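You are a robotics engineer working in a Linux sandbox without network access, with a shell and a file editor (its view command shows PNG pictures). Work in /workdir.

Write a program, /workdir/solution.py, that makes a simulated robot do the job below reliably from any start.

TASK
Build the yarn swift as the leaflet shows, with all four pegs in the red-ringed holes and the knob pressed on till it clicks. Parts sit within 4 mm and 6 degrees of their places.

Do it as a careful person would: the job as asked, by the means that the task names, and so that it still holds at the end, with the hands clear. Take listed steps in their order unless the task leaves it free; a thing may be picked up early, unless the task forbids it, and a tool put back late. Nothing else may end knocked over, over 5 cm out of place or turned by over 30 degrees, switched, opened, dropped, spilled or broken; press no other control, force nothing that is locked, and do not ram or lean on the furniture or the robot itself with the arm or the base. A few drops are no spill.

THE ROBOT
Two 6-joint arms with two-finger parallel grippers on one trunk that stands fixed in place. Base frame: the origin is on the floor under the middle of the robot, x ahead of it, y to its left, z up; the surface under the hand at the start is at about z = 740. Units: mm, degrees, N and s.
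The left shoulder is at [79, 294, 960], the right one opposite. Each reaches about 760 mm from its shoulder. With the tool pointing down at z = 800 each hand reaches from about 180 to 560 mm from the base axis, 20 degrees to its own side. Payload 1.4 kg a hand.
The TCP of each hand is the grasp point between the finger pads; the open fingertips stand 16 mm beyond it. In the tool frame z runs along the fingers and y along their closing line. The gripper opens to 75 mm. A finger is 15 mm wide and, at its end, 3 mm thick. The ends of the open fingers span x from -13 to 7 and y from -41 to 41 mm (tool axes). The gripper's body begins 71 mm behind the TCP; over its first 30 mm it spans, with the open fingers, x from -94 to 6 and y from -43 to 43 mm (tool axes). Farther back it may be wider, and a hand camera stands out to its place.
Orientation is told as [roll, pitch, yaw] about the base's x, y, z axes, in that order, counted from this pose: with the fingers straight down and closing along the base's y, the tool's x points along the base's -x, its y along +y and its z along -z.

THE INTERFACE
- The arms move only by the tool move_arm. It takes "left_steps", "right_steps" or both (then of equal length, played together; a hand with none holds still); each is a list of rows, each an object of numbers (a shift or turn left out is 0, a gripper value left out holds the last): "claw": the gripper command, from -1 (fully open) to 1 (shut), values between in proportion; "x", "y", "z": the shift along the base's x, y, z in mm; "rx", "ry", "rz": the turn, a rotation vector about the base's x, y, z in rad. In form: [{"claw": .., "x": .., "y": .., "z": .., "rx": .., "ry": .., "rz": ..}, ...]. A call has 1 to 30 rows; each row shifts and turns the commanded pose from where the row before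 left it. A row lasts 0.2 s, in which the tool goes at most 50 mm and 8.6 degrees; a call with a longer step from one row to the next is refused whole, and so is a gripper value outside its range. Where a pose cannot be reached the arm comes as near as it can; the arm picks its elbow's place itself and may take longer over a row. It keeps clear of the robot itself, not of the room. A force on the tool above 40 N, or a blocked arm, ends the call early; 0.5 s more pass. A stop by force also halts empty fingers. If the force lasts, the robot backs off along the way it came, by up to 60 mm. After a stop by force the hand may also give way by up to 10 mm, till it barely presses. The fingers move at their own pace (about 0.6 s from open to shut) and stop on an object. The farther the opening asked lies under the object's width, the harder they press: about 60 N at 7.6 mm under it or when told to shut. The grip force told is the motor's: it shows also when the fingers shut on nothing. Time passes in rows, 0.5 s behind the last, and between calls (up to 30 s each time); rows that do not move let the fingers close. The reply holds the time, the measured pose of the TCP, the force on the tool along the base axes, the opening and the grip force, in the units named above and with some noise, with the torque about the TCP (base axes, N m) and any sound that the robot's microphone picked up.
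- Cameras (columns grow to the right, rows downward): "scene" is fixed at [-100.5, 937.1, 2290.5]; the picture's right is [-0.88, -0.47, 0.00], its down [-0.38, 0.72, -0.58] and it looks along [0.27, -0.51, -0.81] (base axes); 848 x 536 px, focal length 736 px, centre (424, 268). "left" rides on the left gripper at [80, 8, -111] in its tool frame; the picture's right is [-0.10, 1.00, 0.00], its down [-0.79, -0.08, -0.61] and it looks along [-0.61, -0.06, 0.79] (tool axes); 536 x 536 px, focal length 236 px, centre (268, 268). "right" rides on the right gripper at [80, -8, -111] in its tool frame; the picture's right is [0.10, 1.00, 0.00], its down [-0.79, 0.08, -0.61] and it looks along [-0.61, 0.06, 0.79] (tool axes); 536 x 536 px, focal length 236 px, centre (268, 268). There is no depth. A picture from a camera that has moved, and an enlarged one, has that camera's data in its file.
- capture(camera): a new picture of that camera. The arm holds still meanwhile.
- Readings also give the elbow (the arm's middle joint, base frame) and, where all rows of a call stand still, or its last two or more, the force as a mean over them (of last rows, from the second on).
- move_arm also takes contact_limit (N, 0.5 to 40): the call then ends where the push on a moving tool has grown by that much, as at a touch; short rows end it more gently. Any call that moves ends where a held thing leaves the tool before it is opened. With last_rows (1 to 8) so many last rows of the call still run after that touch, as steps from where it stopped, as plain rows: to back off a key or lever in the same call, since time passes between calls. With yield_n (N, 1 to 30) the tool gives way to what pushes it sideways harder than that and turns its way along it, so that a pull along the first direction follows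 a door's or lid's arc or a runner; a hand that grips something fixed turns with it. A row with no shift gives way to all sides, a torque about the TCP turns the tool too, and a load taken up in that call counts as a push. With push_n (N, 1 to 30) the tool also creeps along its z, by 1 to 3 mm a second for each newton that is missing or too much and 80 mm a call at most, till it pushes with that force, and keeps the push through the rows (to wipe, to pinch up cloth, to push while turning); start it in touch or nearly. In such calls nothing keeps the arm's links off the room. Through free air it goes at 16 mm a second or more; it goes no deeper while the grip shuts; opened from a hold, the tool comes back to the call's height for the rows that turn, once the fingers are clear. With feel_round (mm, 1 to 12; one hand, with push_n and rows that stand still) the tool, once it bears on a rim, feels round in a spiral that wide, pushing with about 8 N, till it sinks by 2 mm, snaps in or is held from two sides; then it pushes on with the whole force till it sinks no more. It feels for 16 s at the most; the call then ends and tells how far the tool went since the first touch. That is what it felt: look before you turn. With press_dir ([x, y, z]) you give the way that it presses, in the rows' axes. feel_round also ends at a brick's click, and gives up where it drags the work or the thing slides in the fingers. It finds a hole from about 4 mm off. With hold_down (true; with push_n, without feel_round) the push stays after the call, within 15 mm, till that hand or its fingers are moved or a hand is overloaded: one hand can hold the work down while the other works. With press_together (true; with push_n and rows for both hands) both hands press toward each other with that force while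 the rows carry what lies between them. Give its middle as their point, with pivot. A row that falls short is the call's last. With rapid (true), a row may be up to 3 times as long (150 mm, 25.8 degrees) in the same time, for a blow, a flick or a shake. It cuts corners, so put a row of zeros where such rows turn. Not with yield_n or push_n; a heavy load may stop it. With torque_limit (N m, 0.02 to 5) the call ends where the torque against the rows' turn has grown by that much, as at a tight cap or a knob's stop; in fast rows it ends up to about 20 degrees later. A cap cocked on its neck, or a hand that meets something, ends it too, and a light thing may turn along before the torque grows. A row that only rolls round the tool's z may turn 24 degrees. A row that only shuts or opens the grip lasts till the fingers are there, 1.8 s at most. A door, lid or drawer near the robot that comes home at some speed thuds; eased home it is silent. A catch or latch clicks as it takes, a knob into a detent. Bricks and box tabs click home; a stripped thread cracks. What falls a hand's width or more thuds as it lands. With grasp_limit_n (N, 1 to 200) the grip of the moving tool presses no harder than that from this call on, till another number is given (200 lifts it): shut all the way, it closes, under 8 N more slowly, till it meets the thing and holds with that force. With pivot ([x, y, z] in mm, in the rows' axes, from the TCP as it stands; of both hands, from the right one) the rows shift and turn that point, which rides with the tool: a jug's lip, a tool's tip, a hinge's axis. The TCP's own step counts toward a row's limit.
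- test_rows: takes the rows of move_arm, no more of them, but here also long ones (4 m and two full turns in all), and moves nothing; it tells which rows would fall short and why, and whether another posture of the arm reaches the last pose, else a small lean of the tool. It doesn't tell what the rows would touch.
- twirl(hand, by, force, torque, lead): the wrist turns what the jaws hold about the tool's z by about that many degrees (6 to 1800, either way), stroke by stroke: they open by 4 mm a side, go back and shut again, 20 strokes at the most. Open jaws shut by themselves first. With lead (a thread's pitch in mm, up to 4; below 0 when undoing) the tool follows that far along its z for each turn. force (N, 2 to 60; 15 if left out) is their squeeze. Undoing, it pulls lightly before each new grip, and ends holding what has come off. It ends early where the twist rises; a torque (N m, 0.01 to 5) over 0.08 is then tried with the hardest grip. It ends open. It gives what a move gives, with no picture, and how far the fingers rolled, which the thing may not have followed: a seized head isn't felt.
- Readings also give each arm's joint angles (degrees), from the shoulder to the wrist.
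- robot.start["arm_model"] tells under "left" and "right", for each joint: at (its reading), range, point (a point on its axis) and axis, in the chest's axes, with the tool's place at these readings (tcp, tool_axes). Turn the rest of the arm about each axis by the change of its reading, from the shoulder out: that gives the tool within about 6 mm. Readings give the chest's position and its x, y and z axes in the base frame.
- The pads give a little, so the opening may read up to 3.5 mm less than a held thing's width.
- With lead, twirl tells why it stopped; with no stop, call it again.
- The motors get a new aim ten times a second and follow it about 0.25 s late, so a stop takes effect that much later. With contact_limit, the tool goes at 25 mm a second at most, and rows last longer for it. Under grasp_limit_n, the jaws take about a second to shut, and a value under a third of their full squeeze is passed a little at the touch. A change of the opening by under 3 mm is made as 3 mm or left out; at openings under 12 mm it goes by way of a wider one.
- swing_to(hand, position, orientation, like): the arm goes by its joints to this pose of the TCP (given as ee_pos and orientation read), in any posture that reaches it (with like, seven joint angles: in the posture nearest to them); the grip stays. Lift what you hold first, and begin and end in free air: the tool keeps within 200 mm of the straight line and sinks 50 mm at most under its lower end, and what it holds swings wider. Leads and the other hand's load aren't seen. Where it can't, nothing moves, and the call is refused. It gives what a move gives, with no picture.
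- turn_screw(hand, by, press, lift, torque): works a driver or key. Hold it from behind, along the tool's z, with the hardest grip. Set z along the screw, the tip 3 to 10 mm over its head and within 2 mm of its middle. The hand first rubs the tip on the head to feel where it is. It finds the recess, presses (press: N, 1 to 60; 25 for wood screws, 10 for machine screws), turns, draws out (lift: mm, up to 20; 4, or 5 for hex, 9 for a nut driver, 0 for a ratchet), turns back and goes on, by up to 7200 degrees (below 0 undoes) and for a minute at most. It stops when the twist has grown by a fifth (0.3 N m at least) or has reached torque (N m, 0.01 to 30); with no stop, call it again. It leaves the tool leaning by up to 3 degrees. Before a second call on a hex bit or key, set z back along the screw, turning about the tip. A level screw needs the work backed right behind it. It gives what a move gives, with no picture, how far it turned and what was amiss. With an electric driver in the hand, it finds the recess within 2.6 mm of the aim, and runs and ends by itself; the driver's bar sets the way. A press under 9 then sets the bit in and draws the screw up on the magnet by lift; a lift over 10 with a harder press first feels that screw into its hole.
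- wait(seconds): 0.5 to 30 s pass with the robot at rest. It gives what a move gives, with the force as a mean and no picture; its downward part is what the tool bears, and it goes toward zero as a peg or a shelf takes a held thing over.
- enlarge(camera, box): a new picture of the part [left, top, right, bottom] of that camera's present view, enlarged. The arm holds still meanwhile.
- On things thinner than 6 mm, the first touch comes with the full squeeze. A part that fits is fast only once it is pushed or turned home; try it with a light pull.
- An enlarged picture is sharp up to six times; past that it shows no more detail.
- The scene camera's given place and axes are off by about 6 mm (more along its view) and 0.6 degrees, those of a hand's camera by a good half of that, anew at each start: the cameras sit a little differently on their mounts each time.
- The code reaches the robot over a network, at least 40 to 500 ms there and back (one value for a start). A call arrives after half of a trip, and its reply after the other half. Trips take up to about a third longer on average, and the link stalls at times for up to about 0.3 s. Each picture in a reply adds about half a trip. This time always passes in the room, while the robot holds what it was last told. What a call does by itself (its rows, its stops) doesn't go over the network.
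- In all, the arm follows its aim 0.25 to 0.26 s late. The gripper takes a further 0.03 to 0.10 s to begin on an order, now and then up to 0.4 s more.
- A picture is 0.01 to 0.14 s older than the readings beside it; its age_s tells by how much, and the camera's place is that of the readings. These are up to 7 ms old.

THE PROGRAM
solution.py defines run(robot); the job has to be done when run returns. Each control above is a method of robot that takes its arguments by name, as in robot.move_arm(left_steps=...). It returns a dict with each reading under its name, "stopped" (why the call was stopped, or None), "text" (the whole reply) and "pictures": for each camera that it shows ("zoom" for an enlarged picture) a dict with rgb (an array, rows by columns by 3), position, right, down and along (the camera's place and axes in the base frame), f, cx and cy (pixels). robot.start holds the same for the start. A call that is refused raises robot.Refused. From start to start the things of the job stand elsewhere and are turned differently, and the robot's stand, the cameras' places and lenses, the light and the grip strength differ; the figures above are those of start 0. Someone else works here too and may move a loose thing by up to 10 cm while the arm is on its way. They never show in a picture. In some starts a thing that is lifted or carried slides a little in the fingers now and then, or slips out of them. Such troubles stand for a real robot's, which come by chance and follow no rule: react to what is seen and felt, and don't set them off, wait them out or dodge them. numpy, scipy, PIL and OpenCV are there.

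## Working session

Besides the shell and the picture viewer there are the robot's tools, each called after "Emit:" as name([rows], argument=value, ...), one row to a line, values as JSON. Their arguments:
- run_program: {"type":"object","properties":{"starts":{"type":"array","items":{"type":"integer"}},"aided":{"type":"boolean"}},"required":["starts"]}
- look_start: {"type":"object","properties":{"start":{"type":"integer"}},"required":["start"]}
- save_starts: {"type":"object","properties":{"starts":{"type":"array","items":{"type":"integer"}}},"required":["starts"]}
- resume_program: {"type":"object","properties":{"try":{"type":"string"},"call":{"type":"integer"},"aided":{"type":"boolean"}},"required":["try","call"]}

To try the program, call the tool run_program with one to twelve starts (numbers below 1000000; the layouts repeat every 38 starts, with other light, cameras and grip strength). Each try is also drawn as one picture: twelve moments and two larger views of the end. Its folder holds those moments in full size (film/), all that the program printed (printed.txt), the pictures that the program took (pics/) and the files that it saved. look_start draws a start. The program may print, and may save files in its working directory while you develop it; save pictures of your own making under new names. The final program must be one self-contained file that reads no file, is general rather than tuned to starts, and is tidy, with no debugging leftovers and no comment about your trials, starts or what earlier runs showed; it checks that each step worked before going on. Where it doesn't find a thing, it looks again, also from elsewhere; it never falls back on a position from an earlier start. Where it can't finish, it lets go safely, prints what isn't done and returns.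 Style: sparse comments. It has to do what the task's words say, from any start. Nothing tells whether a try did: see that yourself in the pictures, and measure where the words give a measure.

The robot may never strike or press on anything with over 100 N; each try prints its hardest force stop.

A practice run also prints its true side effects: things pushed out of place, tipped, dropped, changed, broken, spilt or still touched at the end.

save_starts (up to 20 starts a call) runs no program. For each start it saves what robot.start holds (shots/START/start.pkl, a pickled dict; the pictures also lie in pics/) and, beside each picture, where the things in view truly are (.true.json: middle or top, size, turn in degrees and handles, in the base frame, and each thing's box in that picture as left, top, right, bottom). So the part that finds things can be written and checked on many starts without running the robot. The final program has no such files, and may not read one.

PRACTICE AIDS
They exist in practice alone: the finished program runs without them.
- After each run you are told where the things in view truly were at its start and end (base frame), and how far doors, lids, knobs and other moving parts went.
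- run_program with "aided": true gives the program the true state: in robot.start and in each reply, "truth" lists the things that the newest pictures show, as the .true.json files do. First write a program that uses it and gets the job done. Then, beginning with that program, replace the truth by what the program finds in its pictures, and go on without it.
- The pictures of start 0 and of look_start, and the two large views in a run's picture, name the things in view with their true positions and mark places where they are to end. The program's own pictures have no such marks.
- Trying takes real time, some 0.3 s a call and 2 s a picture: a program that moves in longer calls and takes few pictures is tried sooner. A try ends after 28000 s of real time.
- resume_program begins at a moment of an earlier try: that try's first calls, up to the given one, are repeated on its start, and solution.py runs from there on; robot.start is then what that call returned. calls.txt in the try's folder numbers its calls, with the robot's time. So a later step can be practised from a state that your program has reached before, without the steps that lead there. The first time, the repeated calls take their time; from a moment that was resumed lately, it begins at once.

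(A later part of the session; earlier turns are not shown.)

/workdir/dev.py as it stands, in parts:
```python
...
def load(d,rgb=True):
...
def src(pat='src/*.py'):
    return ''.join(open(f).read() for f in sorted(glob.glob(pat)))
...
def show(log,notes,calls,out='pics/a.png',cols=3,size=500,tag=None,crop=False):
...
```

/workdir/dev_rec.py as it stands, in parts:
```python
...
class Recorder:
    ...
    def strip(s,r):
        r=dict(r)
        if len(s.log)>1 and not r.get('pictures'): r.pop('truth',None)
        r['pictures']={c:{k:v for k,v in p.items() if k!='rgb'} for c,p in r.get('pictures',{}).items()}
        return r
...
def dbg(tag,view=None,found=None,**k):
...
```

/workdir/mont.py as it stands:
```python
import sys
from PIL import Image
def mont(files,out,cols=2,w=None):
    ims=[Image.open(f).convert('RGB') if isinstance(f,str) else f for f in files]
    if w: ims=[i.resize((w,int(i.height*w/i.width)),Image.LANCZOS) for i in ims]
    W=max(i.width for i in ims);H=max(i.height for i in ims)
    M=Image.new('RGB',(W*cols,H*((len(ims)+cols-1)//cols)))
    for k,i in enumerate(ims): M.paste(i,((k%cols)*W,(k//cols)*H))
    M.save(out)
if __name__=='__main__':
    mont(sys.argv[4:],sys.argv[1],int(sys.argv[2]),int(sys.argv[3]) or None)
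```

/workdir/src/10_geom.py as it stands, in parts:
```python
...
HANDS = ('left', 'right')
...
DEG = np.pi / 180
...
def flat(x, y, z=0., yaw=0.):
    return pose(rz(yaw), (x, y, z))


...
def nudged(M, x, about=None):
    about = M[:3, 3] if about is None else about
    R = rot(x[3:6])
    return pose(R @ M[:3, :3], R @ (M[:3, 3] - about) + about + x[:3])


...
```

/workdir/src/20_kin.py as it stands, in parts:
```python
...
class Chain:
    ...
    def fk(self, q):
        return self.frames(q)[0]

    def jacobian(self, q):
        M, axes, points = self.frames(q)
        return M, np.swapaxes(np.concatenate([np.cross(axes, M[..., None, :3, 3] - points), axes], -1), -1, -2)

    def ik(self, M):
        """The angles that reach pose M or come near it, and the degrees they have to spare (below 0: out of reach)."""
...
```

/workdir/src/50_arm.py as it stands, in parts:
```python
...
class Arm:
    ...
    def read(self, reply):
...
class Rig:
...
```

Emit:
run_program(starts=[1,2,3,4,5,6], aided=true)

```text
start 1: the program ran to its end; ended at 385 s after 199 calls; force stops 0; side effects: sw foot is still touched; picture: runs/012_start1/film.png
truly, at the start (base frame, mm): lower swift foot middle [533.0, 19.0, 758.0], turned -112.0 degrees; upper swift foot middle [382.0, 385.0, 758.0], turned -86.0 degrees; swift spindle middle [451.0, -280.0, 795.0], turned -90.0 degrees; swift riser middle [379.0, 173.0, 761.0], turned -113.0 degrees; bearing ring middle [248.0, 249.0, 750.0], turned 99.0 degrees; lower swift arm middle [301.0, 268.0, 755.0], turned -90.0 degrees; upper swift arm middle [287.0, -297.0, 755.0], turned 80.0 degrees; swift peg middle [451.0, -180.0, 805.0], turned -90.0 degrees; swift peg middle [451.0, -230.0, 805.0],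 turned -90.0 degrees; swift peg middle [451.0, -330.0, 805.0], turned -90.0 degrees; swift peg middle [451.0, -380.0, 805.0], turned -90.0 degrees; swift knob middle [487.0, 188.0, 757.0], turned 97.0 degrees; peg block middle [451.0, -280.0, 756.0], turned -90.0 degrees; blue project board middle [431.0, 30.0, 743.0], turned -90.0 degrees
truly, at the end (base frame, mm): lower swift foot middle [405.0, -18.0, 758.0], turned -83.0 degrees; upper swift foot middle [405.0, -23.0, 771.0], turned 6.0 degrees; swift spindle middle [451.0, -280.0, 795.0], turned -90.0 degrees; swift riser middle [379.0, 173.0, 761.0], turned -113.0 degrees; bearing ring middle [248.0, 249.0, 750.0], turned 99.0 degrees; lower swift arm middle [301.0, 268.0, 755.0], turned -90.0 degrees; upper swift arm middle [287.0, -297.0, 755.0], turned 80.0 degrees; swift peg middle [451.0, -180.0, 805.0], turned -90.0 degrees; swift peg middle [451.0, -230.0, 805.0], turned -90.0 degrees; swift peg middle [451.0, -330.0, 805.0], turned -90.0 degrees; swift peg middle [451.0, -380.0, 805.0], turned -90.0 degrees; swift knob middle [487.0, 188.0, 757.0], turned 97.0 degrees; blue project board middle [431.0, 30.0, 743.0], turned -90.0 degrees; peg block middle [451.0, -280.0, 756.0], turned -90.0 degrees; swift leaflet middle [766.0, 55.0, 873.0], turned -88.0 degrees
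):
  File "solution.py", line 1459, in run
    job.build()
    ~~~~~~~~~^^
  File "solution.py", line 1405, in build
    self.fit_in(name)
    ~~~~~~~~~~~^^^^^^
  File "solution.py", line 1374, in fit_in
    raise Failed(f'the {name} does not go in')
<run_path>.Failed: the upper foot does not go in

done ['lower foot'] 200

start 2: the program ran to its end; ended at 803 s after 429 calls; force stops 0; side effects: sw low is still touched; picture: runs/012_start2/film.png
truly, at the start (base frame, mm): lower swift foot middle [430.0, -147.0, 758.0], turned -167.0 degrees; upper swift foot middle [491.0, 58.0, 758.0], turned 89.0 degrees; swift spindle middle [398.0, -351.0, 795.0], turned -90.0 degrees; swift riser middle [477.0, 259.0, 761.0], turned 90.0 degrees; bearing ring middle [481.0, 402.0, 750.0], turned -178.0 degrees; lower swift arm middle [249.0, 197.0, 755.0], turned -90.0 degrees; upper swift arm middle [249.0, -279.0, 755.0], turned -90.0 degrees; swift peg middle [399.0, -251.0, 805.0], turned -90.0 degrees; swift peg middle [399.0, -301.0, 805.0], turned -90.0 degrees; swift peg middle [398.0, -401.0, 805.0], turned -90.0 degrees; swift peg middle [398.0, -451.0, 805.0], turned -90.0 degrees; swift knob middle [341.0, -65.0, 757.0], turned -141.0 degrees; peg block middle [398.0, -351.0, 756.0], turned -90.0 degrees; blue project board middle [379.0, -41.0, 743.0], turned -90.0 degrees
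truly, at the end (base frame, mm): lower swift foot middle [389.0, -11.0, 758.0], turned -105.0 degrees; upper swift foot middle [390.0, -11.0, 758.0], turned 165.0 degrees; swift spindle middle [390.0, -12.0, 795.0], turned -71.0 degrees; swift riser middle [390.0, -12.0, 785.0], turned 112.0 degrees; bearing ring middle [409.0, -45.0, 774.0], turned -161.0 degrees; lower swift arm middle [401.0, -29.0, 854.0], turned -59.0 degrees; upper swift arm middle [249.0, -279.0, 755.0], turned -90.0 degrees; swift peg middle [398.0, -251.0, 805.0], turned -90.0 degrees; swift peg middle [398.0, -301.0, 805.0], turned -90.0 degrees; swift peg middle [398.0, -401.0, 805.0], turned -90.0 degrees; swift peg middle [398.0, -451.0, 805.0], turned -90.0 degrees; swift knob middle [344.0, 300.0, 757.0], turned -60.0 degrees; blue project board middle [379.0, -41.0, 743.0], turned -90.0 degrees; peg block middle [398.0, -351.0, 756.0], turned -90.0 degrees; swift leaflet middle [709.0, 51.0, 873.0], turned -86.0 degrees
^^^^^^^^^^^^^^^^^^^^^^^^
  File "solution.py", line 638, in send
    raise Failed(f'the {self.hand} arm stopped short: {reply["stopped"] or "out of reach"}')
<run_path>.Failed: the left arm stopped short: stopped in row 20 (left hand): the arm was blocked; the commanded pose is now the measured one

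done ['lower foot', 'upper foot', 'spindle', 'riser', 'ring'] 430

start 3: the program ran to its end; ended at 651 s after 426 calls; force stops 0; side effects: none; picture: runs/012_start3/film.png
truly, at the start (base frame, mm): lower swift foot middle [519.0, -4.0, 758.0], turned 91.0 degrees; upper swift foot middle [565.0, 296.0, 758.0], turned -177.0 degrees; swift spindle middle [501.0, -280.0, 795.0], turned -90.0 degrees; swift riser middle [611.0, 434.0, 761.0], turned 167.0 degrees; bearing ring middle [512.0, 352.0, 750.0], turned -179.0 degrees; lower swift arm middle [329.0, 257.0, 755.0], turned -88.0 degrees; upper swift arm middle [351.0, -208.0, 755.0], turned -90.0 degrees; swift peg middle [501.0, -180.0, 805.0], turned -90.0 degrees; swift peg middle [501.0, -230.0, 805.0], turned -90.0 degrees; swift peg middle [501.0, -330.0, 805.0], turned -90.0 degrees; swift peg middle [501.0, -380.0, 805.0], turned -90.0 degrees; swift knob middle [574.0, 495.0, 757.0], turned -128.0 degrees; blue project board middle [481.0, 30.0, 743.0], turned -90.0 degrees; peg block middle [501.0, -280.0, 756.0], turned -90.0 degrees
truly, at the end (base frame, mm): lower swift foot middle [479.0, -114.0, 758.0], turned 9.0 degrees; upper swift foot middle [479.0, -114.0, 758.0], turned 99.0 degrees; swift spindle middle [480.0, -115.0, 795.0], turned -47.0 degrees; swift riser middle [480.0, -115.0, 785.0], turned 143.0 degrees; bearing ring middle [481.0, -115.0, 804.0], turned 144.0 degrees; lower swift arm middle [481.0, -115.0, 817.0], turned 53.0 degrees; upper swift arm middle [481.0, -115.0, 817.0], turned 143.0 degrees; swift peg middle [575.0, 10.0, 865.0], turned -46.0 degrees; swift peg middle [604.0, -209.0, 865.0], turned -71.0 degrees; swift peg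 middle [388.0, -238.0, 865.0], turned -80.0 degrees; swift knob middle [481.0, -116.0, 840.0], turned -149.0 degrees; blue project board middle [481.0, 30.0, 743.0], turned -90.0 degrees; peg block middle [527.0, -287.0, 756.0], turned -106.0 degrees; swift leaflet middle [814.0, 92.0, 873.0], turned -87.0 degrees
File "solution.py", line 638, in send
    raise Failed(f'the {self.hand} arm stopped short: {reply["stopped"] or "out of reach"}')
<run_path>.Failed: the left arm stopped short: stopped in row 1 (left hand): the arm was blocked (hand on something outside); the commanded pose is now the measured one

done ['lower foot', 'upper foot', 'spindle', 'riser', 'ring', 'lower arm', 'upper arm', 'peg 1', 'peg 2', 'peg 3', 'peg 4'] 427

start 4: the program ran to its end; ended at 416 s after 200 calls; force stops 0; side effects: sw foot is still touched; picture: runs/012_start4/film.png
truly, at the start (base frame, mm): lower swift foot middle [569.0, -6.0, 758.0], turned -46.0 degrees; upper swift foot middle [424.0, 321.0, 758.0], turned -90.0 degrees; swift spindle middle [503.0, -298.0, 795.0], turned -90.0 degrees; swift riser middle [589.0, 392.0, 761.0], turned 77.0 degrees; bearing ring middle [601.0, 236.0, 750.0], turned -38.0 degrees; lower swift arm middle [349.0, 249.0, 755.0], turned -90.0 degrees; upper swift arm middle [378.0, -341.0, 755.0], turned 107.0 degrees; swift peg middle [502.0, -198.0, 805.0], turned -90.0 degrees; swift peg middle [503.0, -248.0, 805.0], turned -90.0 degrees; swift peg middle [503.0, -348.0, 805.0], turned -90.0 degrees; swift peg middle [504.0, -398.0, 805.0], turned -90.0 degrees; swift knob middle [520.0, 310.0, 757.0], turned -93.0 degrees; blue project board middle [481.0, 11.0, 743.0], turned -90.0 degrees; peg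 block middle [503.0, -298.0, 756.0], turned -90.0 degrees
truly, at the end (base frame, mm): lower swift foot middle [414.0, -11.0, 758.0], turned -87.0 degrees; upper swift foot middle [414.0, -11.0, 771.0], turned 3.0 degrees; swift spindle middle [503.0, -298.0, 795.0], turned -90.0 degrees; swift riser middle [589.0, 392.0, 761.0], turned 77.0 degrees; bearing ring middle [601.0, 236.0, 750.0], turned -38.0 degrees; lower swift arm middle [349.0, 249.0, 755.0], turned -90.0 degrees; upper swift arm middle [378.0, -341.0, 755.0], turned 107.0 degrees; swift peg middle [502.0, -198.0, 805.0], turned -90.0 degrees; swift peg middle [503.0, -248.0, 805.0], turned -90.0 degrees; swift peg middle [503.0, -348.0, 805.0], turned -90.0 degrees; swift peg middle [504.0, -398.0, 805.0], turned -90.0 degrees; swift knob middle [520.0, 310.0, 757.0], turned -93.0 degrees; blue project board middle [481.0, 11.0, 743.0], turned -90.0 degrees; peg block middle [503.0, -298.0, 756.0], turned -90.0 degrees; swift leaflet middle [817.0, 94.0, 873.0], turned -91.0 degrees
):
  File "solution.py", line 1459, in run
    job.build()
    ~~~~~~~~~^^
  File "solution.py", line 1405, in build
    self.fit_in(name)
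    ~~~~~~~~~~~^^^^^^
  File "solution.py", line 1374, in fit_in
    raise Failed(f'the {name} does not go in')
<run_path>.Failed: the upper foot does not go in

done ['lower foot'] 201

start 5: the program ran to its end; ended at 818 s after 500 calls; force stops 0; side effects: sw peg3 on the floor; sw low is still touched; picture: runs/012_start5/film.png
truly, at the start (base frame, mm): lower swift foot middle [471.0, -70.0, 758.0], turned -90.0 degrees; upper swift foot middle [551.0, 364.0, 758.0], turned 86.0 degrees; swift spindle middle [451.0, -380.0, 795.0], turned -90.0 degrees; swift riser middle [542.0, 1.0, 761.0], turned -174.0 degrees; bearing ring middle [527.0, 202.0, 750.0], turned -36.0 degrees; lower swift arm middle [301.0, 168.0, 755.0], turned -90.0 degrees; upper swift arm middle [358.0, -215.0, 755.0], turned 87.0 degrees; swift peg middle [451.0, -280.0, 805.0], turned -90.0 degrees; swift peg middle [451.0, -330.0, 805.0], turned -90.0 degrees; swift peg middle [451.0, -430.0, 805.0], turned -90.0 degrees; swift peg middle [451.0, -480.0, 805.0], turned -90.0 degrees; swift knob middle [358.0, 304.0, 757.0], turned 76.0 degrees; peg block middle [451.0, -380.0, 756.0], turned -90.0 degrees; blue project board middle [431.0, -70.0, 743.0], turned -90.0 degrees
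truly, at the end (base frame, mm): lower swift foot middle [447.0, -167.0, 758.0], turned 164.0 degrees; upper swift foot middle [447.0, -167.0, 758.0], turned 74.0 degrees; swift riser middle [447.0, -168.0, 785.0], turned 166.0 degrees; bearing ring middle [447.0, -169.0, 804.0], turned -43.0 degrees; lower swift arm middle [447.0, -169.0, 817.0], turned -149.0 degrees; upper swift arm middle [447.0, -169.0, 817.0], turned -60.0 degrees; swift peg middle [580.0, -89.0, 865.0], turned -15.0 degrees; swift peg middle [526.0, -303.0, 865.0], turned -56.0 degrees; swift peg middle [368.0, -35.0, 865.0], turned -54.0 degrees; swift peg middle [-240.0, -517.0, 9.0], turned 43.0 degrees; swift knob middle [447.0, -170.0, 840.0], turned 2.0 degrees; blue project board middle [431.0, -70.0, 743.0], turned -90.0 degrees; peg block middle [458.0, -382.0, 756.0], turned -95.0 degrees; swift leaflet middle [762.0, -47.0, 873.0], turned -96.0 degrees
File "solution.py", line 638, in send
    raise Failed(f'the {self.hand} arm stopped short: {reply["stopped"] or "out of reach"}')
<run_path>.Failed: the left arm stopped short: stopped in row 1 (left hand): the arm was blocked (hand on something outside); the commanded pose is now the measured one

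done ['lower foot', 'upper foot', 'spindle', 'riser', 'ring', 'lower arm', 'upper arm', 'peg 1', 'peg 2', 'peg 3', 'peg 4'] 501

start 6: the program ran to its end; ended at 493 s after 274 calls; force stops 0; side effects: sw ring is still touched; picture: runs/012_start6/film.png
truly, at the start (base frame, mm): lower swift foot middle [537.0, 183.0, 758.0], turned 110.0 degrees; upper swift foot middle [362.0, 549.0, 758.0], turned 89.0 degrees; swift spindle middle [455.0, -164.0, 795.0], turned -90.0 degrees; swift riser middle [547.0, 507.0, 761.0], turned 79.0 degrees; bearing ring middle [501.0, 383.0, 750.0], turned 46.0 degrees; lower swift arm middle [300.0, 383.0, 755.0], turned -90.0 degrees; upper swift arm middle [317.0, -192.0, 755.0], turned -102.0 degrees; swift peg middle [454.0, -64.0, 805.0], turned -90.0 degrees; swift peg middle [454.0, -114.0, 805.0], turned -90.0 degrees; swift peg middle [455.0, -214.0, 805.0], turned -90.0 degrees; swift peg middle [456.0, -264.0, 805.0], turned -90.0 degrees; swift knob middle [358.0, 103.0, 757.0], turned 17.0 degrees; blue project board middle [432.0, 146.0, 743.0], turned -90.0 degrees; peg block middle [455.0, -164.0, 756.0], turned -90.0 degrees; swift leaflet middle [759.0, 134.0, 873.0], turned -83.0 degrees
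truly, at the end (base frame, mm): lower swift foot middle [410.0, 100.0, 758.0], turned 105.0 degrees; upper swift foot middle [410.0, 100.0, 758.0], turned 15.0 degrees; swift spindle middle [411.0, 99.0, 795.0], turned -41.0 degrees; swift riser middle [411.0, 99.0, 785.0], turned -44.0 degrees; bearing ring middle [412.0, 99.0, 804.0], turned -45.0 degrees; lower swift arm middle [300.0, 383.0, 755.0], turned -90.0 degrees; upper swift arm middle [317.0, -192.0, 755.0], turned -102.0 degrees; swift peg middle [454.0, -64.0, 805.0], turned -90.0 degrees; swift peg middle [454.0, -114.0, 805.0], turned -90.0 degrees; swift peg middle [455.0, -214.0, 805.0], turned -90.0 degrees; swift peg middle [456.0, -264.0, 805.0], turned -90.0 degrees; blue project board middle [432.0, 146.0, 743.0], turned -90.0 degrees; peg block middle [455.0, -164.0, 756.0], turned -90.0 degrees; swift leaflet middle [759.0, 134.0, 873.0], turned -83.0 degrees
l last):
  File "solution.py", line 1459, in run
    job.build()
    ~~~~~~~~~^^
  File "solution.py", line 1405, in build
    self.fit_in(name)
    ~~~~~~~~~~~^^^^^^
  File "solution.py", line 1374, in fit_in
    raise Failed(f'the {name} does not go in')
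<run_path>.Failed: the ring does not go in

done ['lower foot', 'upper foot', 'spindle', 'riser'] 275
```

```bash
cd /workdir && python - <<'EOF'
from dev import *
for k in (1,3,5):
    log,notes=load(f'runs/012_start{k}');W=np.array([r['wall'] for _,_,r in log[1:]]);pic_=np.array([n!='move_arm' for n,_,_ in log[1:]]);d=W[:,1]-W[:,0]
    print(k,'total',W[-1,1]-W[0,0],'pics',pic_.sum(),d[pic_].sum(),'moves',(~pic_).sum(),d[~pic_].sum(),'between',(W[1:,0]-W[:-1,1]).sum(),'cpu',W[-1,2])
EOF
cat > lg.sh <<'EOF'
#!/bin/bash
# lg.sh RUN FROM TO [exclude regex]
awk -v a=$2 -v b=$3 '$1>=a && $1<=b' runs/$1/dbg.txt | grep -vE "${4:-^$}" | sed -E 's/ slid=.*//; s/-0\.00/0/g; s/ 0\.00/ 0/g; s/([ \[=-])0\./\1./g' | cut -c1-${5:-130}
EOF
chmod +x lg.sh; grep -n 'take upper foot' runs/012_start1/dbg.txt; ./lg.sh 012_start1 45 110 'trim|held'
```

```text
1 total 378.5384600162506 pics 66 54.38041639328003 moves 133 302.40370178222656 between 21.75434184074402 cpu 22.465451936
3 total 697.8688840866089 pics 147 95.74883913993835 moves 279 567.0502381324768 between 35.069806814193726 cpu 37.008102603
5 total 910.6078424453735 pics 158 107.66859173774719 moves 342 757.5606844425201 between 45.3785662651062 cpu 43.221087735
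24:38 take upper foot hand=left cost=1.16sed: -e expression #1, char 63: unterminated 's' command
```

```bash
cd /workdir && cat > lg.sh <<'EOF'
#!/bin/bash
# lg.sh RUN FROM TO [exclude regex] [width]
awk -v a=$2 -v b=$3 '$1>=a && $1<=b' runs/$1/dbg.txt | grep -vE "${4:-^$}" | perl -pe 's/ slid=.*//; s/-?0\.00\b/0/g; s/(?<![0-9])0\././g' | cut -c1-${5:-130}
EOF
./lg.sh 012_start1 45 105 'held'
```

```text
./lg.sh: line 3: perl: command not found
```

```bash
cd /workdir && cat > lg.sh <<'EOF'
#!/usr/bin/env python
import sys,re
a=sys.argv
for l in open(f'/workdir/runs/{a[1]}/dbg.txt'):
    c=l.split()[0] if l.strip() else ''
    if c.isdigit() and int(a[2])<=int(c)<=int(a[3]) and not(len(a)>4 and a[4] and re.search(a[4],l)):
        l=re.sub(r' slid=.*','',l.rstrip());l=re.sub(r'-?0\.00\b','0',l);l=re.sub(r'(?<![0-9])0\.','.',l);print(l[:int(a[5]) if len(a)>5 else 130])
EOF
./lg.sh 012_start1 45 105 'held'
```

```text
45 shut opening=39.50
46 gripped v46 sup .83/335 moved=[-.23 .11 .10 .05 .18 -.08] grip=[49.58 -.29 10.01]
50 stand v50 sup .80/315 moved=[-.08 .03 -.01 -.01 .01 -.05]
52 stand v52 sup .78/658 moved=[0 .06 0 0 0 .01]
52 hover error=[1.72 -1.24 .04] height=5.44 tilt=.33
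52 trim error=[1.72 -1.24 .04] height=5.44 change=[-.42 .05 .04] trail=[.68 .49 .87]
53 trim error=[.41 -.22 -.04] height=6.16 change=[-.10 .01 -.04] trail=[.49 .49 .87]
54 trim error=[-3.12 2.44 -.06] height=5.89 change=[.80 -.04 -.07] trail=[.71 .49 .87]
55 trim error=[-2.27 1.76 -.03] height=5.80 change=[.58 -.03 -.03] trail=[.86 .49 .87]
56 trim error=[-1.70 .79 -.11] height=5.95 change=[.34 -.17 -.09] trail=[.97 .49 .87]
57 trim error=[-.89 .37 -.05] height=5.94 change=[.18 -.10 -.04] trail=[1.02 .43 .87]
58 trim error=[-1.18 .28 -.08] height=5.81 change=[.20 -.18 -.05] trail=[1.10 .34 .87]
60 stand v60 sup .78/695 moved=[-.02 .62 .05 -.15 -.01 -.04]
60 hover error=[-.75 2.04 .05] height=5.65 tilt=1.02
60 trim error=[-.75 2.04 .05] height=5.65 change=[.40 .34 -.02] trail=[1.20 .34 .87]
61 trim error=[1.09 .15 .02] height=5.98 change=[-.14 .24 -.03] trail=[1.10 .39 .87]
62 trim error=[-.34 -.48 -.07] height=6.50 change=[-.03 -.20 -.03] trail=[1.04 .33 .87]
63 trim error=[.35 .01 -.04] height=6.89 change=[-.06 .05 -.05] trail=[1.04 .37 .87]
64 stand v64 sup .81/641 moved=[0 -.47 .04 -.02 -.01 .04]
64 hover error=[.68 -.58 .07] height=6.87 tilt=.65
64 trim error=[.68 -.58 .07] height=6.87 change=[-.17 .02 .07] trail=[1.04 .37 .87]
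65 trim error=[.88 -.75 .05] height=7.05 change=[-.23 .01 .05] trail=[.95 .37 .87]
66 trim error=[.38 -.34 .07] height=7.59 change=[-.09 .02 .07] trail=[.88 .37 .87]
67 trim error=[-.29 .23 .11] height=8.30 change=[.10 .04 .10] trail=[.86 .37 .87]
68 stand v68 sup .80/639 moved=[.01 -.03 .04 -.01 -.02 0]
68 hover error=[-.16 .29 .08] height=8.45 tilt=.89
68 aligned error=[-.16 .29 .08]
70 stand v70 sup .81/333 moved=[-2.18 -.39 .01 .01 -.03 .98]
70 DEPTH upper foot rim=24.00 miss=[-.87 2.79 12.12 .52 -.06 -1.05]
72 stand v72 sup .81/327 moved=[0 .14 .01 -.01 -.04 -.01]
72 DEPTH upper foot rim=24.00 miss=[-.81 2.36 11.99 .44 -.13 -.77]
72 wiggle
74 stand v74 sup .81/329 moved=[.25 0 .01 -.01 -.02 -.05]
74 DEPTH upper foot rim=24.00 miss=[.04 1.11 11.62 .60 .18 -.64]
74 wiggle
76 stand v76 sup .81/329 moved=[-.01 -.10 .01 -.02 -.03 0]
76 DEPTH upper foot rim=24.00 miss=[0 1.17 11.55 .70 .09 -.69]
76 wiggle
78 stand v78 sup .81/330 moved=[0 -.12 .03 -.02 -.03 .01]
78 DEPTH upper foot rim=24.00 miss=[-.04 1.22 11.53 .79 .06 -.73]
80 stand v80 sup .81/321 moved=[.46 -.73 0 -.01 -.01 .20]
80 hover error=[-.35 .51 .08] height=-3.86 tilt=.66
81 hover error=[-.49 -.52 .02] height=-3.69 tilt=.79
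82 hover error=[-.76 -.28 -.01] height=-1.36 tilt=.55
83 hover error=[.76 -1.48 .02] height=3.06 tilt=.34
83 trim error=[.76 -1.48 .02] height=3.06 change=[-.31 -.19 .06] trail=[.86 .37 .87]
84 trim error=[1.19 -1.03 .02] height=2.97 change=[-.32 -.01 .02] trail=[.75 .38 .87]
85 trim error=[-1.77 1.35 .02] height=2.73 change=[.46 -.01 .02] trail=[.90 .38 .87]
86 trim error=[-1.60 1.25 .02] height=2.80 change=[.42 0 .02] trail=[1.02 .38 .87]
87 trim error=[1.61 -1.02 .03] height=3.12 change=[-.38 .08 .03] trail=[.87 .38 .87]
88 trim error=[1.09 -1.10 .03] height=3.21 change=[-.31 -.04 .05] trail=[.79 .37 .87]
89 trim error=[.89 -.53 .04] height=3.23 change=[-.20 .06 .04] trail=[.75 .37 .87]
91 stand v91 sup .73/639 moved=[-.06 .47 -.03 0 -.01 .17]
91 hover error=[.24 1.93 .30] height=3.41 tilt=.40
91 trim error=[.24 1.93 .30] height=3.41 change=[.30 .59 .20] trail=[.78 .37 .87]
92 trim error=[-1.62 .62 .19] height=3.14 change=[.38 -.08 .20] trail=[.90 .33 .87]
93 trim error=[-.32 .08 .20] height=3.28 change=[.11 .03 .20] trail=[.90 .37 .87]
94 stand v94 sup .81/649 moved=[-.13 .28 .03 0 -.02 .20]
94 hover error=[.28 .22 .45] height=3.54 tilt=.40
94 aligned error=[.28 .22 .45]
96 stand v96 sup .81/325 moved=[.01 -.26 -.01 0 -.02 0]
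96 DEPTH upper foot rim=24.00 miss=[.80 -.59 20.58 .11 -1.34 -.37]
98 stand v98 sup .82/354 moved=[.40 -.74 .01 0 -.01 -.11]
98 DEPTH upper foot rim=24.00 miss=[.27 -1.45 11.83 -.70 .53 -.12]
100 stand v100 sup .81/354 moved=[.01 -.30 -.01 .03 -.01 .02]
100 DEPTH upper foot rim=24.00 miss=[.26 -1.46 11.64 -.87 .41 -.09]
100 wiggle
102 stand v102 sup .81/360 moved=[.01 -.34 -.05 .06 -.02 .01]
102 DEPTH upper foot rim=24.00 miss=[.17 -1.58 11.58 -1.25 .46 -.08]
102 wiggle
104 stand v104 sup .80/360 moved=[0 -.41 -.03 .03 -.01 -.01]
104 DEPTH upper foot rim=24.00 miss=[.09 -1.67 11.47 -1.95 .74 .04]
104 wiggle
```

```bash
cd /workdir && cat > t28.py <<'EOF'
from dev import *
exec(src('src/[1-7]*.py'))
def series(d):
    """per move call: hand, q before, aims per row, q after, reply"""
    log,notes=load('runs/'+d)
    class R: pass
    r=R();r.start=log[0][2];rig=Rig(r,flat(430,20,746));M={h:a.chain.fk(a.aim) for h,a in rig.arms.items()};out=[]
    for c,(nm,k,rep) in enumerate(log[1:],1):
        for h,a in rig.arms.items():
            b=a.q
            if h+'_ee_pos' in rep: a.read(rep)
            if h+'_steps' in k:
                A=[]
                for row in k[h+'_steps']:
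                    M[h]=nudged(M[h],np.array([row.get(x,0) for x in('x','y','z','rx','ry','rz')]));A.append(a.chain.ik(M[h])[0])
                n=[n for n in notes if n['call']==c]
                if n and 'state' in n[0] and not rep['stopped']: M[h]=a.chain.fk(n[0]['state'][3][h][1])
                out.append((c,h,b,np.array(A),a.q,rep,a.chain,k))
    return out,log,notes
if __name__=='__main__':
  for d in sys.argv[1:]:
    S,log,notes=series(d)
    for h in HANDS:
        X=[];Y=[]
        for c,hh,b,A,q,rep,ch,k in S:
            if hh==h and len(k)==1:
                J=ch.jacobian(q)[1];w=np.r_[rep[h+'_contact_force'],np.array(rep[h+'_wrist_torque'])*1000];X.append(A[-1]-q);Y.append(J.T@w/1000)
        X,Y=np.array(X),np.array(Y)
        print(d,h,'K',np.array([np.polyfit(X[:,j],Y[:,j],1)[0] for j in range(6)]),'r',np.array([np.corrcoef(X[:,j],Y[:,j])[0,1] for j in range(6)]))
EOF
python t28.py 012_start1 012_start3 012_start4; python - <<'EOF'
from t28 import *
for d,c0,c1 in (('012_start1',52,94),('012_start4',60,90)):
    S,log,notes=series(d)
    print(d,' '.join('%d: %.2f [%.2f %.2f] %.2f (%.2f)\n'%(c,b[3]/DEG%10,(A[0,3]-b[3])/DEG,(A[3,3]-b[3])/DEG,(q[3]-b[3])/DEG,(A[3,3]-q[3])/DEG) for c,h,b,A,q,*_ in S if c0<=c<=c1 and len(A)==6 and abs(A[0,3]-A[3,3])>.01))
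log,notes=load('runs/012_start3')
for n,k,r in log:
    if 'push_n' in k: print(k['push_n'],[l for l in r['text'].split('\n') if not re.match('(right|chest|left_(joint|elbow|open|grip))',l)])
EOF
```

```text
012_start1 left K [-34.89 -36.38 -69.49  16.34  -7.18  -6.72] r [-0.3  -0.54 -0.75  0.25 -0.37 -0.3 ]
012_start1 right K [-25.1  -22.76 -58.61   7.94  -6.48  -4.78] r [-0.45 -0.57 -0.78  0.13 -0.34 -0.49]
012_start3 left K [-30.33  -8.05 -42.71  -1.48  -4.58  -5.15] r [-0.43 -0.15 -0.51 -0.09 -0.29 -0.29]
012_start3 right K [-38.36 -19.95 -62.82  26.9   -4.35  -4.54] r [-0.47 -0.41 -0.79  0.41 -0.26 -0.28]
012_start4 left K [-24.07 -31.31 -67.37   4.28  -2.19  -5.04] r [-0.23 -0.48 -0.7   0.06 -0.13 -0.22]
012_start4 right K [-31.43  25.58 -90.46  -2.55  -0.29  -3.97] r [-0.64  0.77 -0.97 -0.02 -0.03 -0.52]
012_start1 53: 4.11 [-1.94 0.26] -0.18 (0.45)
 54: 3.92 [-1.80 0.40] -0.91 (1.31)
 55: 3.01 [-0.68 1.52] 0.30 (1.22)
 56: 3.32 [-0.75 1.45] 0.23 (1.23)
 57: 3.54 [-0.88 1.32] 0.17 (1.15)
 58: 3.72 [-0.99 1.21] -0.07 (1.27)
 59: 3.65 [-0.89 1.31] -0.12 (1.43)
 61: 3.53 [-0.59 1.61] 0.70 (0.90)
 62: 4.23 [-1.23 0.97] 0.07 (0.90)
 65: 4.32 [-1.32 0.88] 0.12 (0.75)
 66: 4.45 [-1.47 0.73] 0.01 (0.72)
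 67: 4.46 [-1.40 0.80] -0.03 (0.83)
 79: 2.24 [0.98 2.14] 2.17 (-0.03)
 84: 4.23 [-1.64 0.56] 0.05 (0.51)
 85: 4.28 [-1.76 0.44] -0.82 (1.26)
 86: 3.46 [-0.83 1.37] 0.09 (1.29)
 87: 3.54 [-0.75 1.45] 0.92 (0.53)
 88: 4.46 [-1.70 0.50] -0.12 (0.62)
 89: 4.34 [-1.71 0.49] -0.18 (0.67)
 90: 4.16 [-1.64 0.56] -0.30 (0.86)
 92: 3.87 [-1.12 1.08] -0.09 (1.17)
 93: 3.78 [-0.92 1.28] 0.37 (0.91)

012_start4 60: 2.66 [-0.63 1.57] 0.37 (1.20)
 76: 0.70 [1.22 2.69] 1.40 (1.30)
 79: 2.85 [-0.50 1.70] 0.43 (1.27)
 81: 3.29 [-1.18 1.02] -0.36 (1.39)
 82: 2.93 [-0.85 1.35] 0.28 (1.07)
 83: 3.21 [-1.24 0.96] -0.24 (1.20)
 84: 2.97 [-1.13 1.07] -0.07 (1.13)
 85: 2.91 [-1.22 0.98] 0.10 (0.89)
 88: 2.43 [-1.03 1.17] -0.03 (1.20)
 89: 2.40 [-0.95 1.25] -0.06 (1.32)
 90: 2.34 [-0.85 1.35] 0.05 (1.29)

12 ['time: 641.5', 'left_ee_pos: [411.4, -55.4, 856.0]', 'left_orientation: [-1.5, -28.4, -41.9]', 'left_contact_force: [0.7, -0.4, 11.9]', 'left_mean force: [2.3, -2.29, 6.77]', 'left_wrist_torque: [0.21, 0.23, -0.03]', "left joints allow a turn about the tool's z of: [120.0, -110.0]"]
20 ['time: 644.8', 'left_ee_pos: [415.8, -59.1, 852.0]', 'left_orientation: [-1.4, -30.7, -41.8]', 'left_contact_force: [-3.8, 3.5, 17.9]', 'left_mean force: [-1.63, 2.09, 16.36]', 'left_wrist_torque: [0.16, 0.24, 0.04]', "left joints allow a turn about the tool's z of: [120.0, -110.0]", 'heard: snap']
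28 ['time: 648.0', 'left_ee_pos: [432.0, -77.2, 849.5]', 'left_orientation: [-2.1, -36.6, -41.5]', 'left_contact_force: [-7.2, 8.1, 26.1]', 'left_mean force: [-5.55, 5.96, 22.53]', 'left_wrist_torque: [0.11, 0.26, 0.01]', "left joints allow a turn about the tool's z of: [120.0, -110.0]"]
```

```bash
cd /workdir && grep -E 'take|DEPTH|wiggle|!!|EXC|aligned' runs/012_start3/dbg.txt | sed -E 's/ text=.*//' | cut -c1-110; ./lg.sh 012_start3 418 430 '' 150
```

```text
20 take upper arm hand=right cost=0.59
34 take lower foot hand=right cost=2.40
50 take upper foot hand=left cost=2.43
67 aligned error=[0.35 0.39 -0.09]
69 DEPTH upper foot rim=24.00 miss=[-0.42 -0.49 18.69 -0.59 0.34 0.23]
71 DEPTH upper foot rim=24.00 miss=[-0.98 0.09 11.62 -0.58 0.33 0.34]
73 DEPTH upper foot rim=24.00 miss=[-0.87 -0.38 11.42 -0.42 0.49 -0.52]
73 wiggle 
75 DEPTH upper foot rim=24.00 miss=[-0.81 -0.60 11.40 -0.51 0.50 -0.51]
75 wiggle 
77 DEPTH upper foot rim=24.00 miss=[-0.86 -0.64 11.38 -0.74 0.70 -0.37]
77 wiggle 
79 DEPTH upper foot rim=24.00 miss=[-0.87 -0.71 11.34 -1.21 1.10 -0.12]
88 aligned error=[0.01 0.12 -0.15]
90 DEPTH upper foot rim=24.00 miss=[-0.67 1.04 18.22 -0.04 0.24 0.32]
92 DEPTH upper foot rim=24.00 miss=[-0.70 1.68 11.40 -0.05 0.07 -0.28]
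94 DEPTH upper foot rim=24.00 miss=[0.16 0.66 11.21 -0.21 -0.03 -0.24]
94 wiggle 
96 DEPTH upper foot rim=24.00 miss=[0.14 0.51 9.92 -0.80 -0.18 -0.17]
96 wiggle 
98 DEPTH upper foot rim=24.00 miss=[0.10 0.31 3.67 -1.55 -0.34 0.02]
100 DEPTH upper foot rim=24.00 miss=[-0.23 0.10 0.10 0.05 0.08 -0.13]
104 take spindle hand=right cost=0.31
124 aligned error=[0.08 0.39 0.00]
126 DEPTH spindle rim=20 miss=[0.56 0.48 12.22 -0.19 -0.31 0.21]
128 DEPTH spindle rim=20 miss=[0.57 0.67 0.40 0.46 -0.19 -0.09]
132 take riser hand=left cost=5.34
160 aligned error=[0.06 0.29 0.00]
162 DEPTH riser rim=58.00 miss=[-1.29 0.91 48.85 0.06 0.06 0.01]
164 DEPTH riser rim=58.00 miss=[-0.31 -0.19 -0.37 -0.05 -0.07 -0.01]
168 take ring hand=left cost=3.78
187 aligned error=[0.28 -0.45 0.00]
189 DEPTH ring rim=27.99 miss=[-0.05 0.33 20.00 0.11 -0.06 -0.10]
191 DEPTH ring rim=27.99 miss=[-0.04 -0.32 1.45 -0.29 -0.29 -0.12]
195 take lower arm hand=left cost=0.96
220 aligned error=[-0.08 0.52 -0.04]
222 DEPTH lower arm rim=20.00 miss=[-1.77 0.77 10.76 0.17 0.40 0.04]
224 DEPTH lower arm rim=20.00 miss=[0.12 -0.18 2.01 0.09 0.08 0.04]
226 DEPTH lower arm rim=20.00 miss=[0.01 -0.25 0.73 -0.01 0.10 0.02]
230 take upper arm hand=right cost=0.63
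255 aligned error=[-0.15 0.15 -0.17]
257 DEPTH upper arm rim=18.00 miss=[-1.02 -0.72 8.95 0.00 0.11 0.17]
259 DEPTH upper arm rim=18.00 miss=[-0.99 -0.75 8.74 0.03 0.08 0.09]
259 wiggle 
261 DEPTH upper arm rim=18.00 miss=[-1.00 -0.75 8.74 0.11 0.17 0.01]
261 wiggle 
263 DEPTH upper arm rim=18.00 miss=[-0.99 -0.77 8.74 0.25 0.30 0.01]
263 wiggle 
265 DEPTH upper arm rim=18.00 miss=[-0.97 -0.77 8.80 0.42 0.41 0.01]
275 aligned error=[0.21 0.19 0.04]
277 DEPTH upper arm rim=18.00 miss=[0.17 -0.01 14.99 0.09 -0.07 0.01]
279 DEPTH upper arm rim=18.00 miss=[-0.04 -0.25 1.73 0.09 -0.30 -0.11]
283 take peg 1 hand=right cost=2.13
298 aligned error=[0.57 0.53 0.00]
300 DEPTH peg 1 rim=13.00 miss=[0.01 0.68 8.54 0.02 0.03 0.05]
302 DEPTH peg 1 rim=13.00 miss=[-0.09 0.60 1.74 -0.12 0.15 0.00]
306 take peg 2 hand=right cost=1.08
324 aligned error=[0.67 0.09 0.00]
326 DEPTH peg 2 rim=13.00 miss=[-0.40 0.34 3.75 0.14 0.30 0.45]
328 DEPTH peg 2 rim=13.00 miss=[2.67 3.15 -0.08 1.22 -1.08 0.20]
332 take peg 3 hand=right cost=0.29
354 aligned error=[-0.17 -0.13 0.00]
356 DEPTH peg 3 rim=13.00 miss=[0.36 0.55 6.92 0.02 -0.18 -0.21]
358 DEPTH peg 3 rim=13.00 miss=[1.23 0.13 -2.16 0.25 0.17 0.05]
362 take peg 4 hand=right cost=0.05
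378 aligned error=[0.57 -0.19 0.00]
380 DEPTH peg 4 rim=13.00 miss=[0.41 0.18 5.75 0.15 0.43 -0.02]
382 DEPTH peg 4 rim=13.00 miss=[0.68 -0.30 -1.11 0.10 -0.06 -0.36]
386 take knob hand=left cost=3.11
416 aligned error=[-0.32 -0.44 0.00]
418 DEPTH knob rim=10.98 miss=[-0.01 0.52 4.44 0.51 0.13 0.15]
420 DEPTH knob rim=10.98 miss=[4.76 -4.26 2.17 -1.58 -1.93 0.14]
422 DEPTH knob rim=10.98 miss=[8.27 -6.40 0.85 4.16 3.49 0.59]
424 DEPTH knob rim=10.98 miss=[25.84 -24.21 0.95 4.82 4.57 0.59]
426 !!
426 EXC e=Failed('the left arm stopped short: stopped in row 1 (left hand): the arm was blocked (hand on somet
418 held knob v418 sup .77/104 moved=[.08 .02 .03 0 .25 0]
418 stand v418 sup .75/100 moved=[-.14 .32 .24 -.22 .05 -.05]
418 DEPTH knob rim=10.98 miss=[-.01 .52 4.44 .51 .13 .15]
419 press text=right_gripper_force: .1
420 held knob v420 sup .81/104 moved=[.02 0 -.02 .01 .26 0]
420 stand v420 sup .67/79 moved=[.36 -.56 .23 -.23 .05 0]
420 DEPTH knob rim=10.98 miss=[4.76 -4.26 2.17 -1.58 -1.93 .14]
421 press text=r_force: .0
422 held knob v422 sup .46/94 moved=[-.36 -.04 -.08 -.06 .16 .03]
422 stand v422 sup .61/62 moved=[.16 .04 .22 -.24 .06 -.22]
422 DEPTH knob rim=10.98 miss=[8.27 -6.40 .85 4.16 3.49 .59]
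423 press text=right_gripper_force: .1
424 held knob v424 sup .60/97 moved=[-.51 -.05 .07 -.07 2.62 .06]
424 stand v424 sup .09/15 moved=[-.86 -.21 .21 -.24 .06 .23]
424 DEPTH knob rim=10.98 miss=[25.84 -24.21 .95 4.82 4.57 .59]
426 !! text=time: 650.8 | left_ee_pos: [483.7, -130.3, 847.7] | left_orientation: [-5.9, -57.0, -38.3] | left_contact_force: [-.8, .8, .5] | left_mean
426 EXC e=Failed('the left arm stopped short: stopped in row 1 (left hand): the arm was blocked (hand on something outside); the commanded pose is now
```

```bash
cd /workdir && python - <<'EOF'
from dev import *
for k in range(1,7):
    log,notes=load(f'runs/012_start{k}')
    print(k,[(c,l[:90]) for c,(n,a,r) in enumerate(log) for l in r['text'].split('\n') if not re.match('(right_|left_|chest|time|left joints|right joints|picture|arm_model)',l) and c>0 and n=='move_arm'])
EOF
for k in 2 5 6; do echo == $k; grep -E 'take|DEPTH|wiggle|EXC' runs/012_start$k/dbg.txt | sed -E 's/ text=.*//; s/ rim=[0-9.]*//; s/DEPTH //; s/miss=//; s/hand=//' | awk '{ if ($2=="take") printf "\n%s: ", $0; else if ($2=="wiggle") printf "W "; else { match($0,/\[[^]]*\]/); split(substr($0,RSTART+1,RLENGTH-2),a," "); printf "%s(%.1f %.1f %.1f) ", $1,a[1],a[2],a[3] } }'; done
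```

```text
1 []
2 [(429, 'stops so far: 1'), (429, 'stopped in row 20 (left hand): the arm was blocked; the commanded pose is now the measured')]
3 [(421, 'heard: snap'), (426, 'stops so far: 1'), (426, 'stopped in row 1 (left hand): the arm was blocked (hand on something outside); the command')]
4 []
5 [(456, 'heard: thud'), (457, 'heard: thud, thud'), (495, 'heard: snap'), (500, 'stops so far: 1'), (500, 'stopped in row 1 (left hand): the arm was blocked (hand on something outside); the command')]
6 []
== 2

20 take knob left cost=0.04: 
40 take lower foot right cost=0.38: 
57 take upper foot left cost=1.95: 77(-0.7 0.1 17.4) 79(-0.4 -0.6 11.8) 81(-0.2 -0.9 11.8) W 83(-0.2 -1.3 11.7) W 85(-0.3 -1.4 11.6) W 87(-0.4 -1.6 11.5) 105(0.1 0.6 17.3) 107(-0.2 0.7 11.9) 109(-0.6 0.5 0.3) 
113 take spindle right cost=0.32: 131(0.2 -0.5 10.2) 133(-0.1 0.3 1.3) 
137 take riser left cost=3.92: 170(-1.5 1.7 45.4) 172(0.2 0.2 -0.3) 
176 take ring left cost=4.22: 239(5.6 -5.6 39.3) W 241(4.3 -3.5 41.2) W 243(5.3 -4.8 41.2) W 245(5.3 -5.3 41.3) 277(-2.7 1.9 18.4) 279(-0.2 -2.0 -1.4) 
283 take lower arm left cost=1.14: 357(6.8 -6.8 24.6) W 359(6.3 -9.2 27.5) W 361(5.6 -7.4 28.4) W 363(4.3 -6.8 29.7) 426(12.7 -12.9 33.2) W 428(3.2 -4.5 33.5) W 429(0.0 0.0 0.0) == 5

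20 take upper arm right cost=0.55: 
36 take lower foot right cost=0.21: 
56 take upper foot left cost=2.04: 77(-1.2 1.3 13.2) 79(-1.0 0.4 11.4) W 81(-1.0 0.1 11.3) W 83(-1.1 0.1 11.3) W 85(-1.1 0.1 11.1) 107(0.5 -0.2 22.9) W 109(-1.2 2.4 13.2) 111(0.4 1.0 12.1) W 113(-0.3 0.8 5.7) 115(0.1 0.1 3.2) W 117(-0.2 0.7 0.2) 
121 take spindle right cost=0.31: 140(-0.1 0.1 11.6) 142(0.7 0.3 0.9) 
146 take riser right cost=4.51: 169(0.3 0.5 51.4) 171(0.6 0.1 -0.2) 
175 take ring left cost=4.59: 200(0.7 -0.4 23.7) 202(0.8 -0.3 1.4) 
206 take lower arm right cost=0.97: 236(-0.2 0.2 13.6) 238(-0.9 -0.5 0.9) 
242 take upper arm right cost=0.70: 264(-1.7 -1.0 12.0) 266(-1.4 0.1 11.8) W 268(-1.2 0.6 11.8) W 270(-0.7 0.2 2.0) 272(-0.3 -0.1 0.2) 
276 take peg 1 right cost=2.17: 307(-0.3 0.4 4.2) 309(0.2 0.6 -0.1) 
313 take peg 2 right cost=0.32: 331(-0.4 0.2 1.9) 
335 take peg 3 right cost=0.09: 350(-0.3 0.1 11.1) 368(-0.3 0.1 10.7) 370(-0.9 0.8 10.8) 417(-0.4 1.0 -0.7) 
421 take peg 4 right cost=0.01: 452(-1.0 -0.6 8.6) 454(-1.6 0.4 -4.2) 
458 take knob left cost=3.04: 492(0.2 1.0 5.5) 494(5.3 -5.1 2.3) 496(7.6 -7.8 0.6) 498(25.4 -34.0 1.4) 500(0.0 0.0 0.0) == 6

20 take knob left cost=0.00: 
34 take lower foot left cost=0.65: 
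50 take upper foot left cost=1.79: 74(-1.0 1.6 12.4) 76(-0.2 1.3 12.0) W 78(-0.4 1.2 12.0) W 80(-0.6 1.2 12.0) W 82(-0.8 1.1 12.1) 95(0.8 -0.1 18.9) 97(2.9 0.3 12.3) 99(2.7 0.1 12.0) W 101(1.9 -0.2 11.6) W 103(-1.6 -1.2 11.1) W 105(0.1 0.1 3.2) 107(0.2 0.7 0.4) 
111 take spindle right cost=0.94: 129(0.9 0.8 18.7) W 131(0.5 0.1 9.6) 133(0.7 0.4 1.3) 
137 take riser left cost=4.08: 170(0.7 -0.3 50.9) 172(0.6 0.3 -0.3) 
176 take ring left cost=3.95: 204(2.1 -1.9 31.4) W 206(2.1 -1.4 31.4) W 208(2.5 -1.4 31.4) W 210(3.3 -2.2 31.5) 216(2.3 -1.6 31.3) W 218(3.2 -1.8 31.3) W 220(3.7 -1.8 31.5) W 222(3.8 -2.2 31.6) 226(-1.6 -0.0 19.5) 228(-0.8 -0.3 2.4) 230(-0.7 -0.3 2.4) W 232(-0.5 -0.2 2.2) W 234(-0.4 -0.2 2.1) W 236(-0.3 -0.3 2.1) 243(0.7 -0.2 22.8) 245(-0.2 0.2 2.5) 247(-0.1 0.2 2.4) W 249(0.1 0.1 2.3) W 251(0.2 0.1 2.3) W 253(0.1 0.1 2.2) 264(0.1 -0.3 22.3) 266(0.2 0.5 2.7) 268(0.3 0.5 2.6) W 270(0.3 0.4 2.5) W 272(0.2 0.4 2.4) W 274(0.2 0.4 2.4) 274(0.0 0.0 0.0) 
```

```bash
cd /workdir && ./lg.sh 012_start6 176 204 'trim|hover' 120; ./lg.sh 012_start2 176 200 'trim|hover' 120;  python - <<'EOF'
from dev import *
import glob
ims=[]
for d,cs in (('012_start6',(183,187,190,204)),('012_start2',(183,186,196,239))):
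    log,notes=load('runs/'+d);pc=[c for c in range(len(log)) if log[c][2].get('pictures')]
    cs=[min(pc,key=lambda p:abs(p-c)) for c in cs];show(log,notes,cs,out='pics/b.png',cols=4,size=380);ims.append(Image.open('pics/b.png').copy())
mont(ims,'pics/a.png',1)
EOF
```

```text
176 stand v176 sup .83/411 moved=[.10 .04 .24 .19 .29 0]
176 built riser v176 sup .74/342 moved=[.29 .28 -.19 -.47 -.39 0] z=23.81 tilt=.61
176 take ring hand=left cost=3.95
179 loose ring v179 sup .66/175 moved=[2.05 -.97 .13 .02 -.02 0]
181 loose ring v181 sup .67/354 moved=[-.03 -.04 .13 .04 -.04 0]
181 at grip miss=[-2.38 .69 -.99 -.22 -.14 -.20]
182 shut opening=33.70
183 gripped v183 sup .80/151 moved=[-.10 .56 .15 1.27 -1.54 0] grip=[2.67 -.12 18.93]
187 held ring v187 sup .80/165 moved=[.03 .10 -.21 -.07 -.19 .01]
187 stand v187 sup .82/339 moved=[-.41 -.15 .23 .22 .20 .08]
187 built spindle v187 sup .76/97 moved=[.06 .21 0 -.16 .09 0] z=3.99 tilt=.12
189 held ring v189 sup .80/168 moved=[.01 .04 0 -.06 -.05 .01]
193 held ring v193 sup .82/168 moved=[-.01 .01 0 -.06 .03 .01]
193 stand v193 sup .83/854 moved=[-.16 .01 .31 .29 .16 .01]
197 held ring v197 sup .82/168 moved=[0 .01 -.01 -.05 .03 .01]
197 stand v197 sup .83/862 moved=[.07 0 .29 .27 .19 -.01]
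199 held ring v199 sup .82/168 moved=[.01 .01 -.02 -.03 0 .01]
199 stand v199 sup .83/869 moved=[-.01 -.02 .28 .26 .17 .01]
202 held ring v202 sup .82/168 moved=[.02 0 -.01 -.03 .04 .01]
202 stand v202 sup .83/868 moved=[-.06 -.01 .29 .27 .16 .01]
202 aligned error=[.21 .52 0]
204 held ring v204 sup .82/168 moved=[0 .01 .01 -.04 0 .01]
204 stand v204 sup .83/432 moved=[-.01 .02 .30 .26 .18 -.02]
204 DEPTH ring rim=27.99 miss=[2.07 -1.90 31.41 -.71 -1.33 0]
204 wiggle
176 stand v176 sup .82/454 moved=[.07 .04 -.35 -1.09 .36 -.03]
176 built riser v176 sup .72/318 moved=[.21 -.21 -.14 -.41 -.17 0] z=23.86 tilt=.45
176 take ring hand=left cost=4.22
179 loose ring v179 sup .65/169 moved=[.23 .48 .09 -.02 -.01 0]
181 loose ring v181 sup .66/340 moved=[-.04 .01 .13 -.05 -.02 0]
181 at grip miss=[.04 .41 -.01 -.14 .37 -.03]
182 shut opening=32.80
183 gripped v183 sup .81/132 moved=[.40 -.42 .12 -1.82 -.57 0] grip=[.02 .03 17.93]
186 held ring v186 sup .81/142 moved=[.08 -.10 -.18 -.07 -.16 .01]
186 stand v186 sup .82/345 moved=[.07 .10 -.26 -1.10 .41 -.04]
186 built spindle v186 sup .69/97 moved=[0 -.29 .01 .01 .05 0] z=4.01 tilt=.14
188 held ring v188 sup .79/143 moved=[.09 .01 -.14 -.06 .03 .01]
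192 held ring v192 sup .83/146 moved=[.01 .02 -.01 -.02 .04 0]
192 stand v192 sup .83/822 moved=[-.07 -.03 -.32 -1.08 .35 .03]
```

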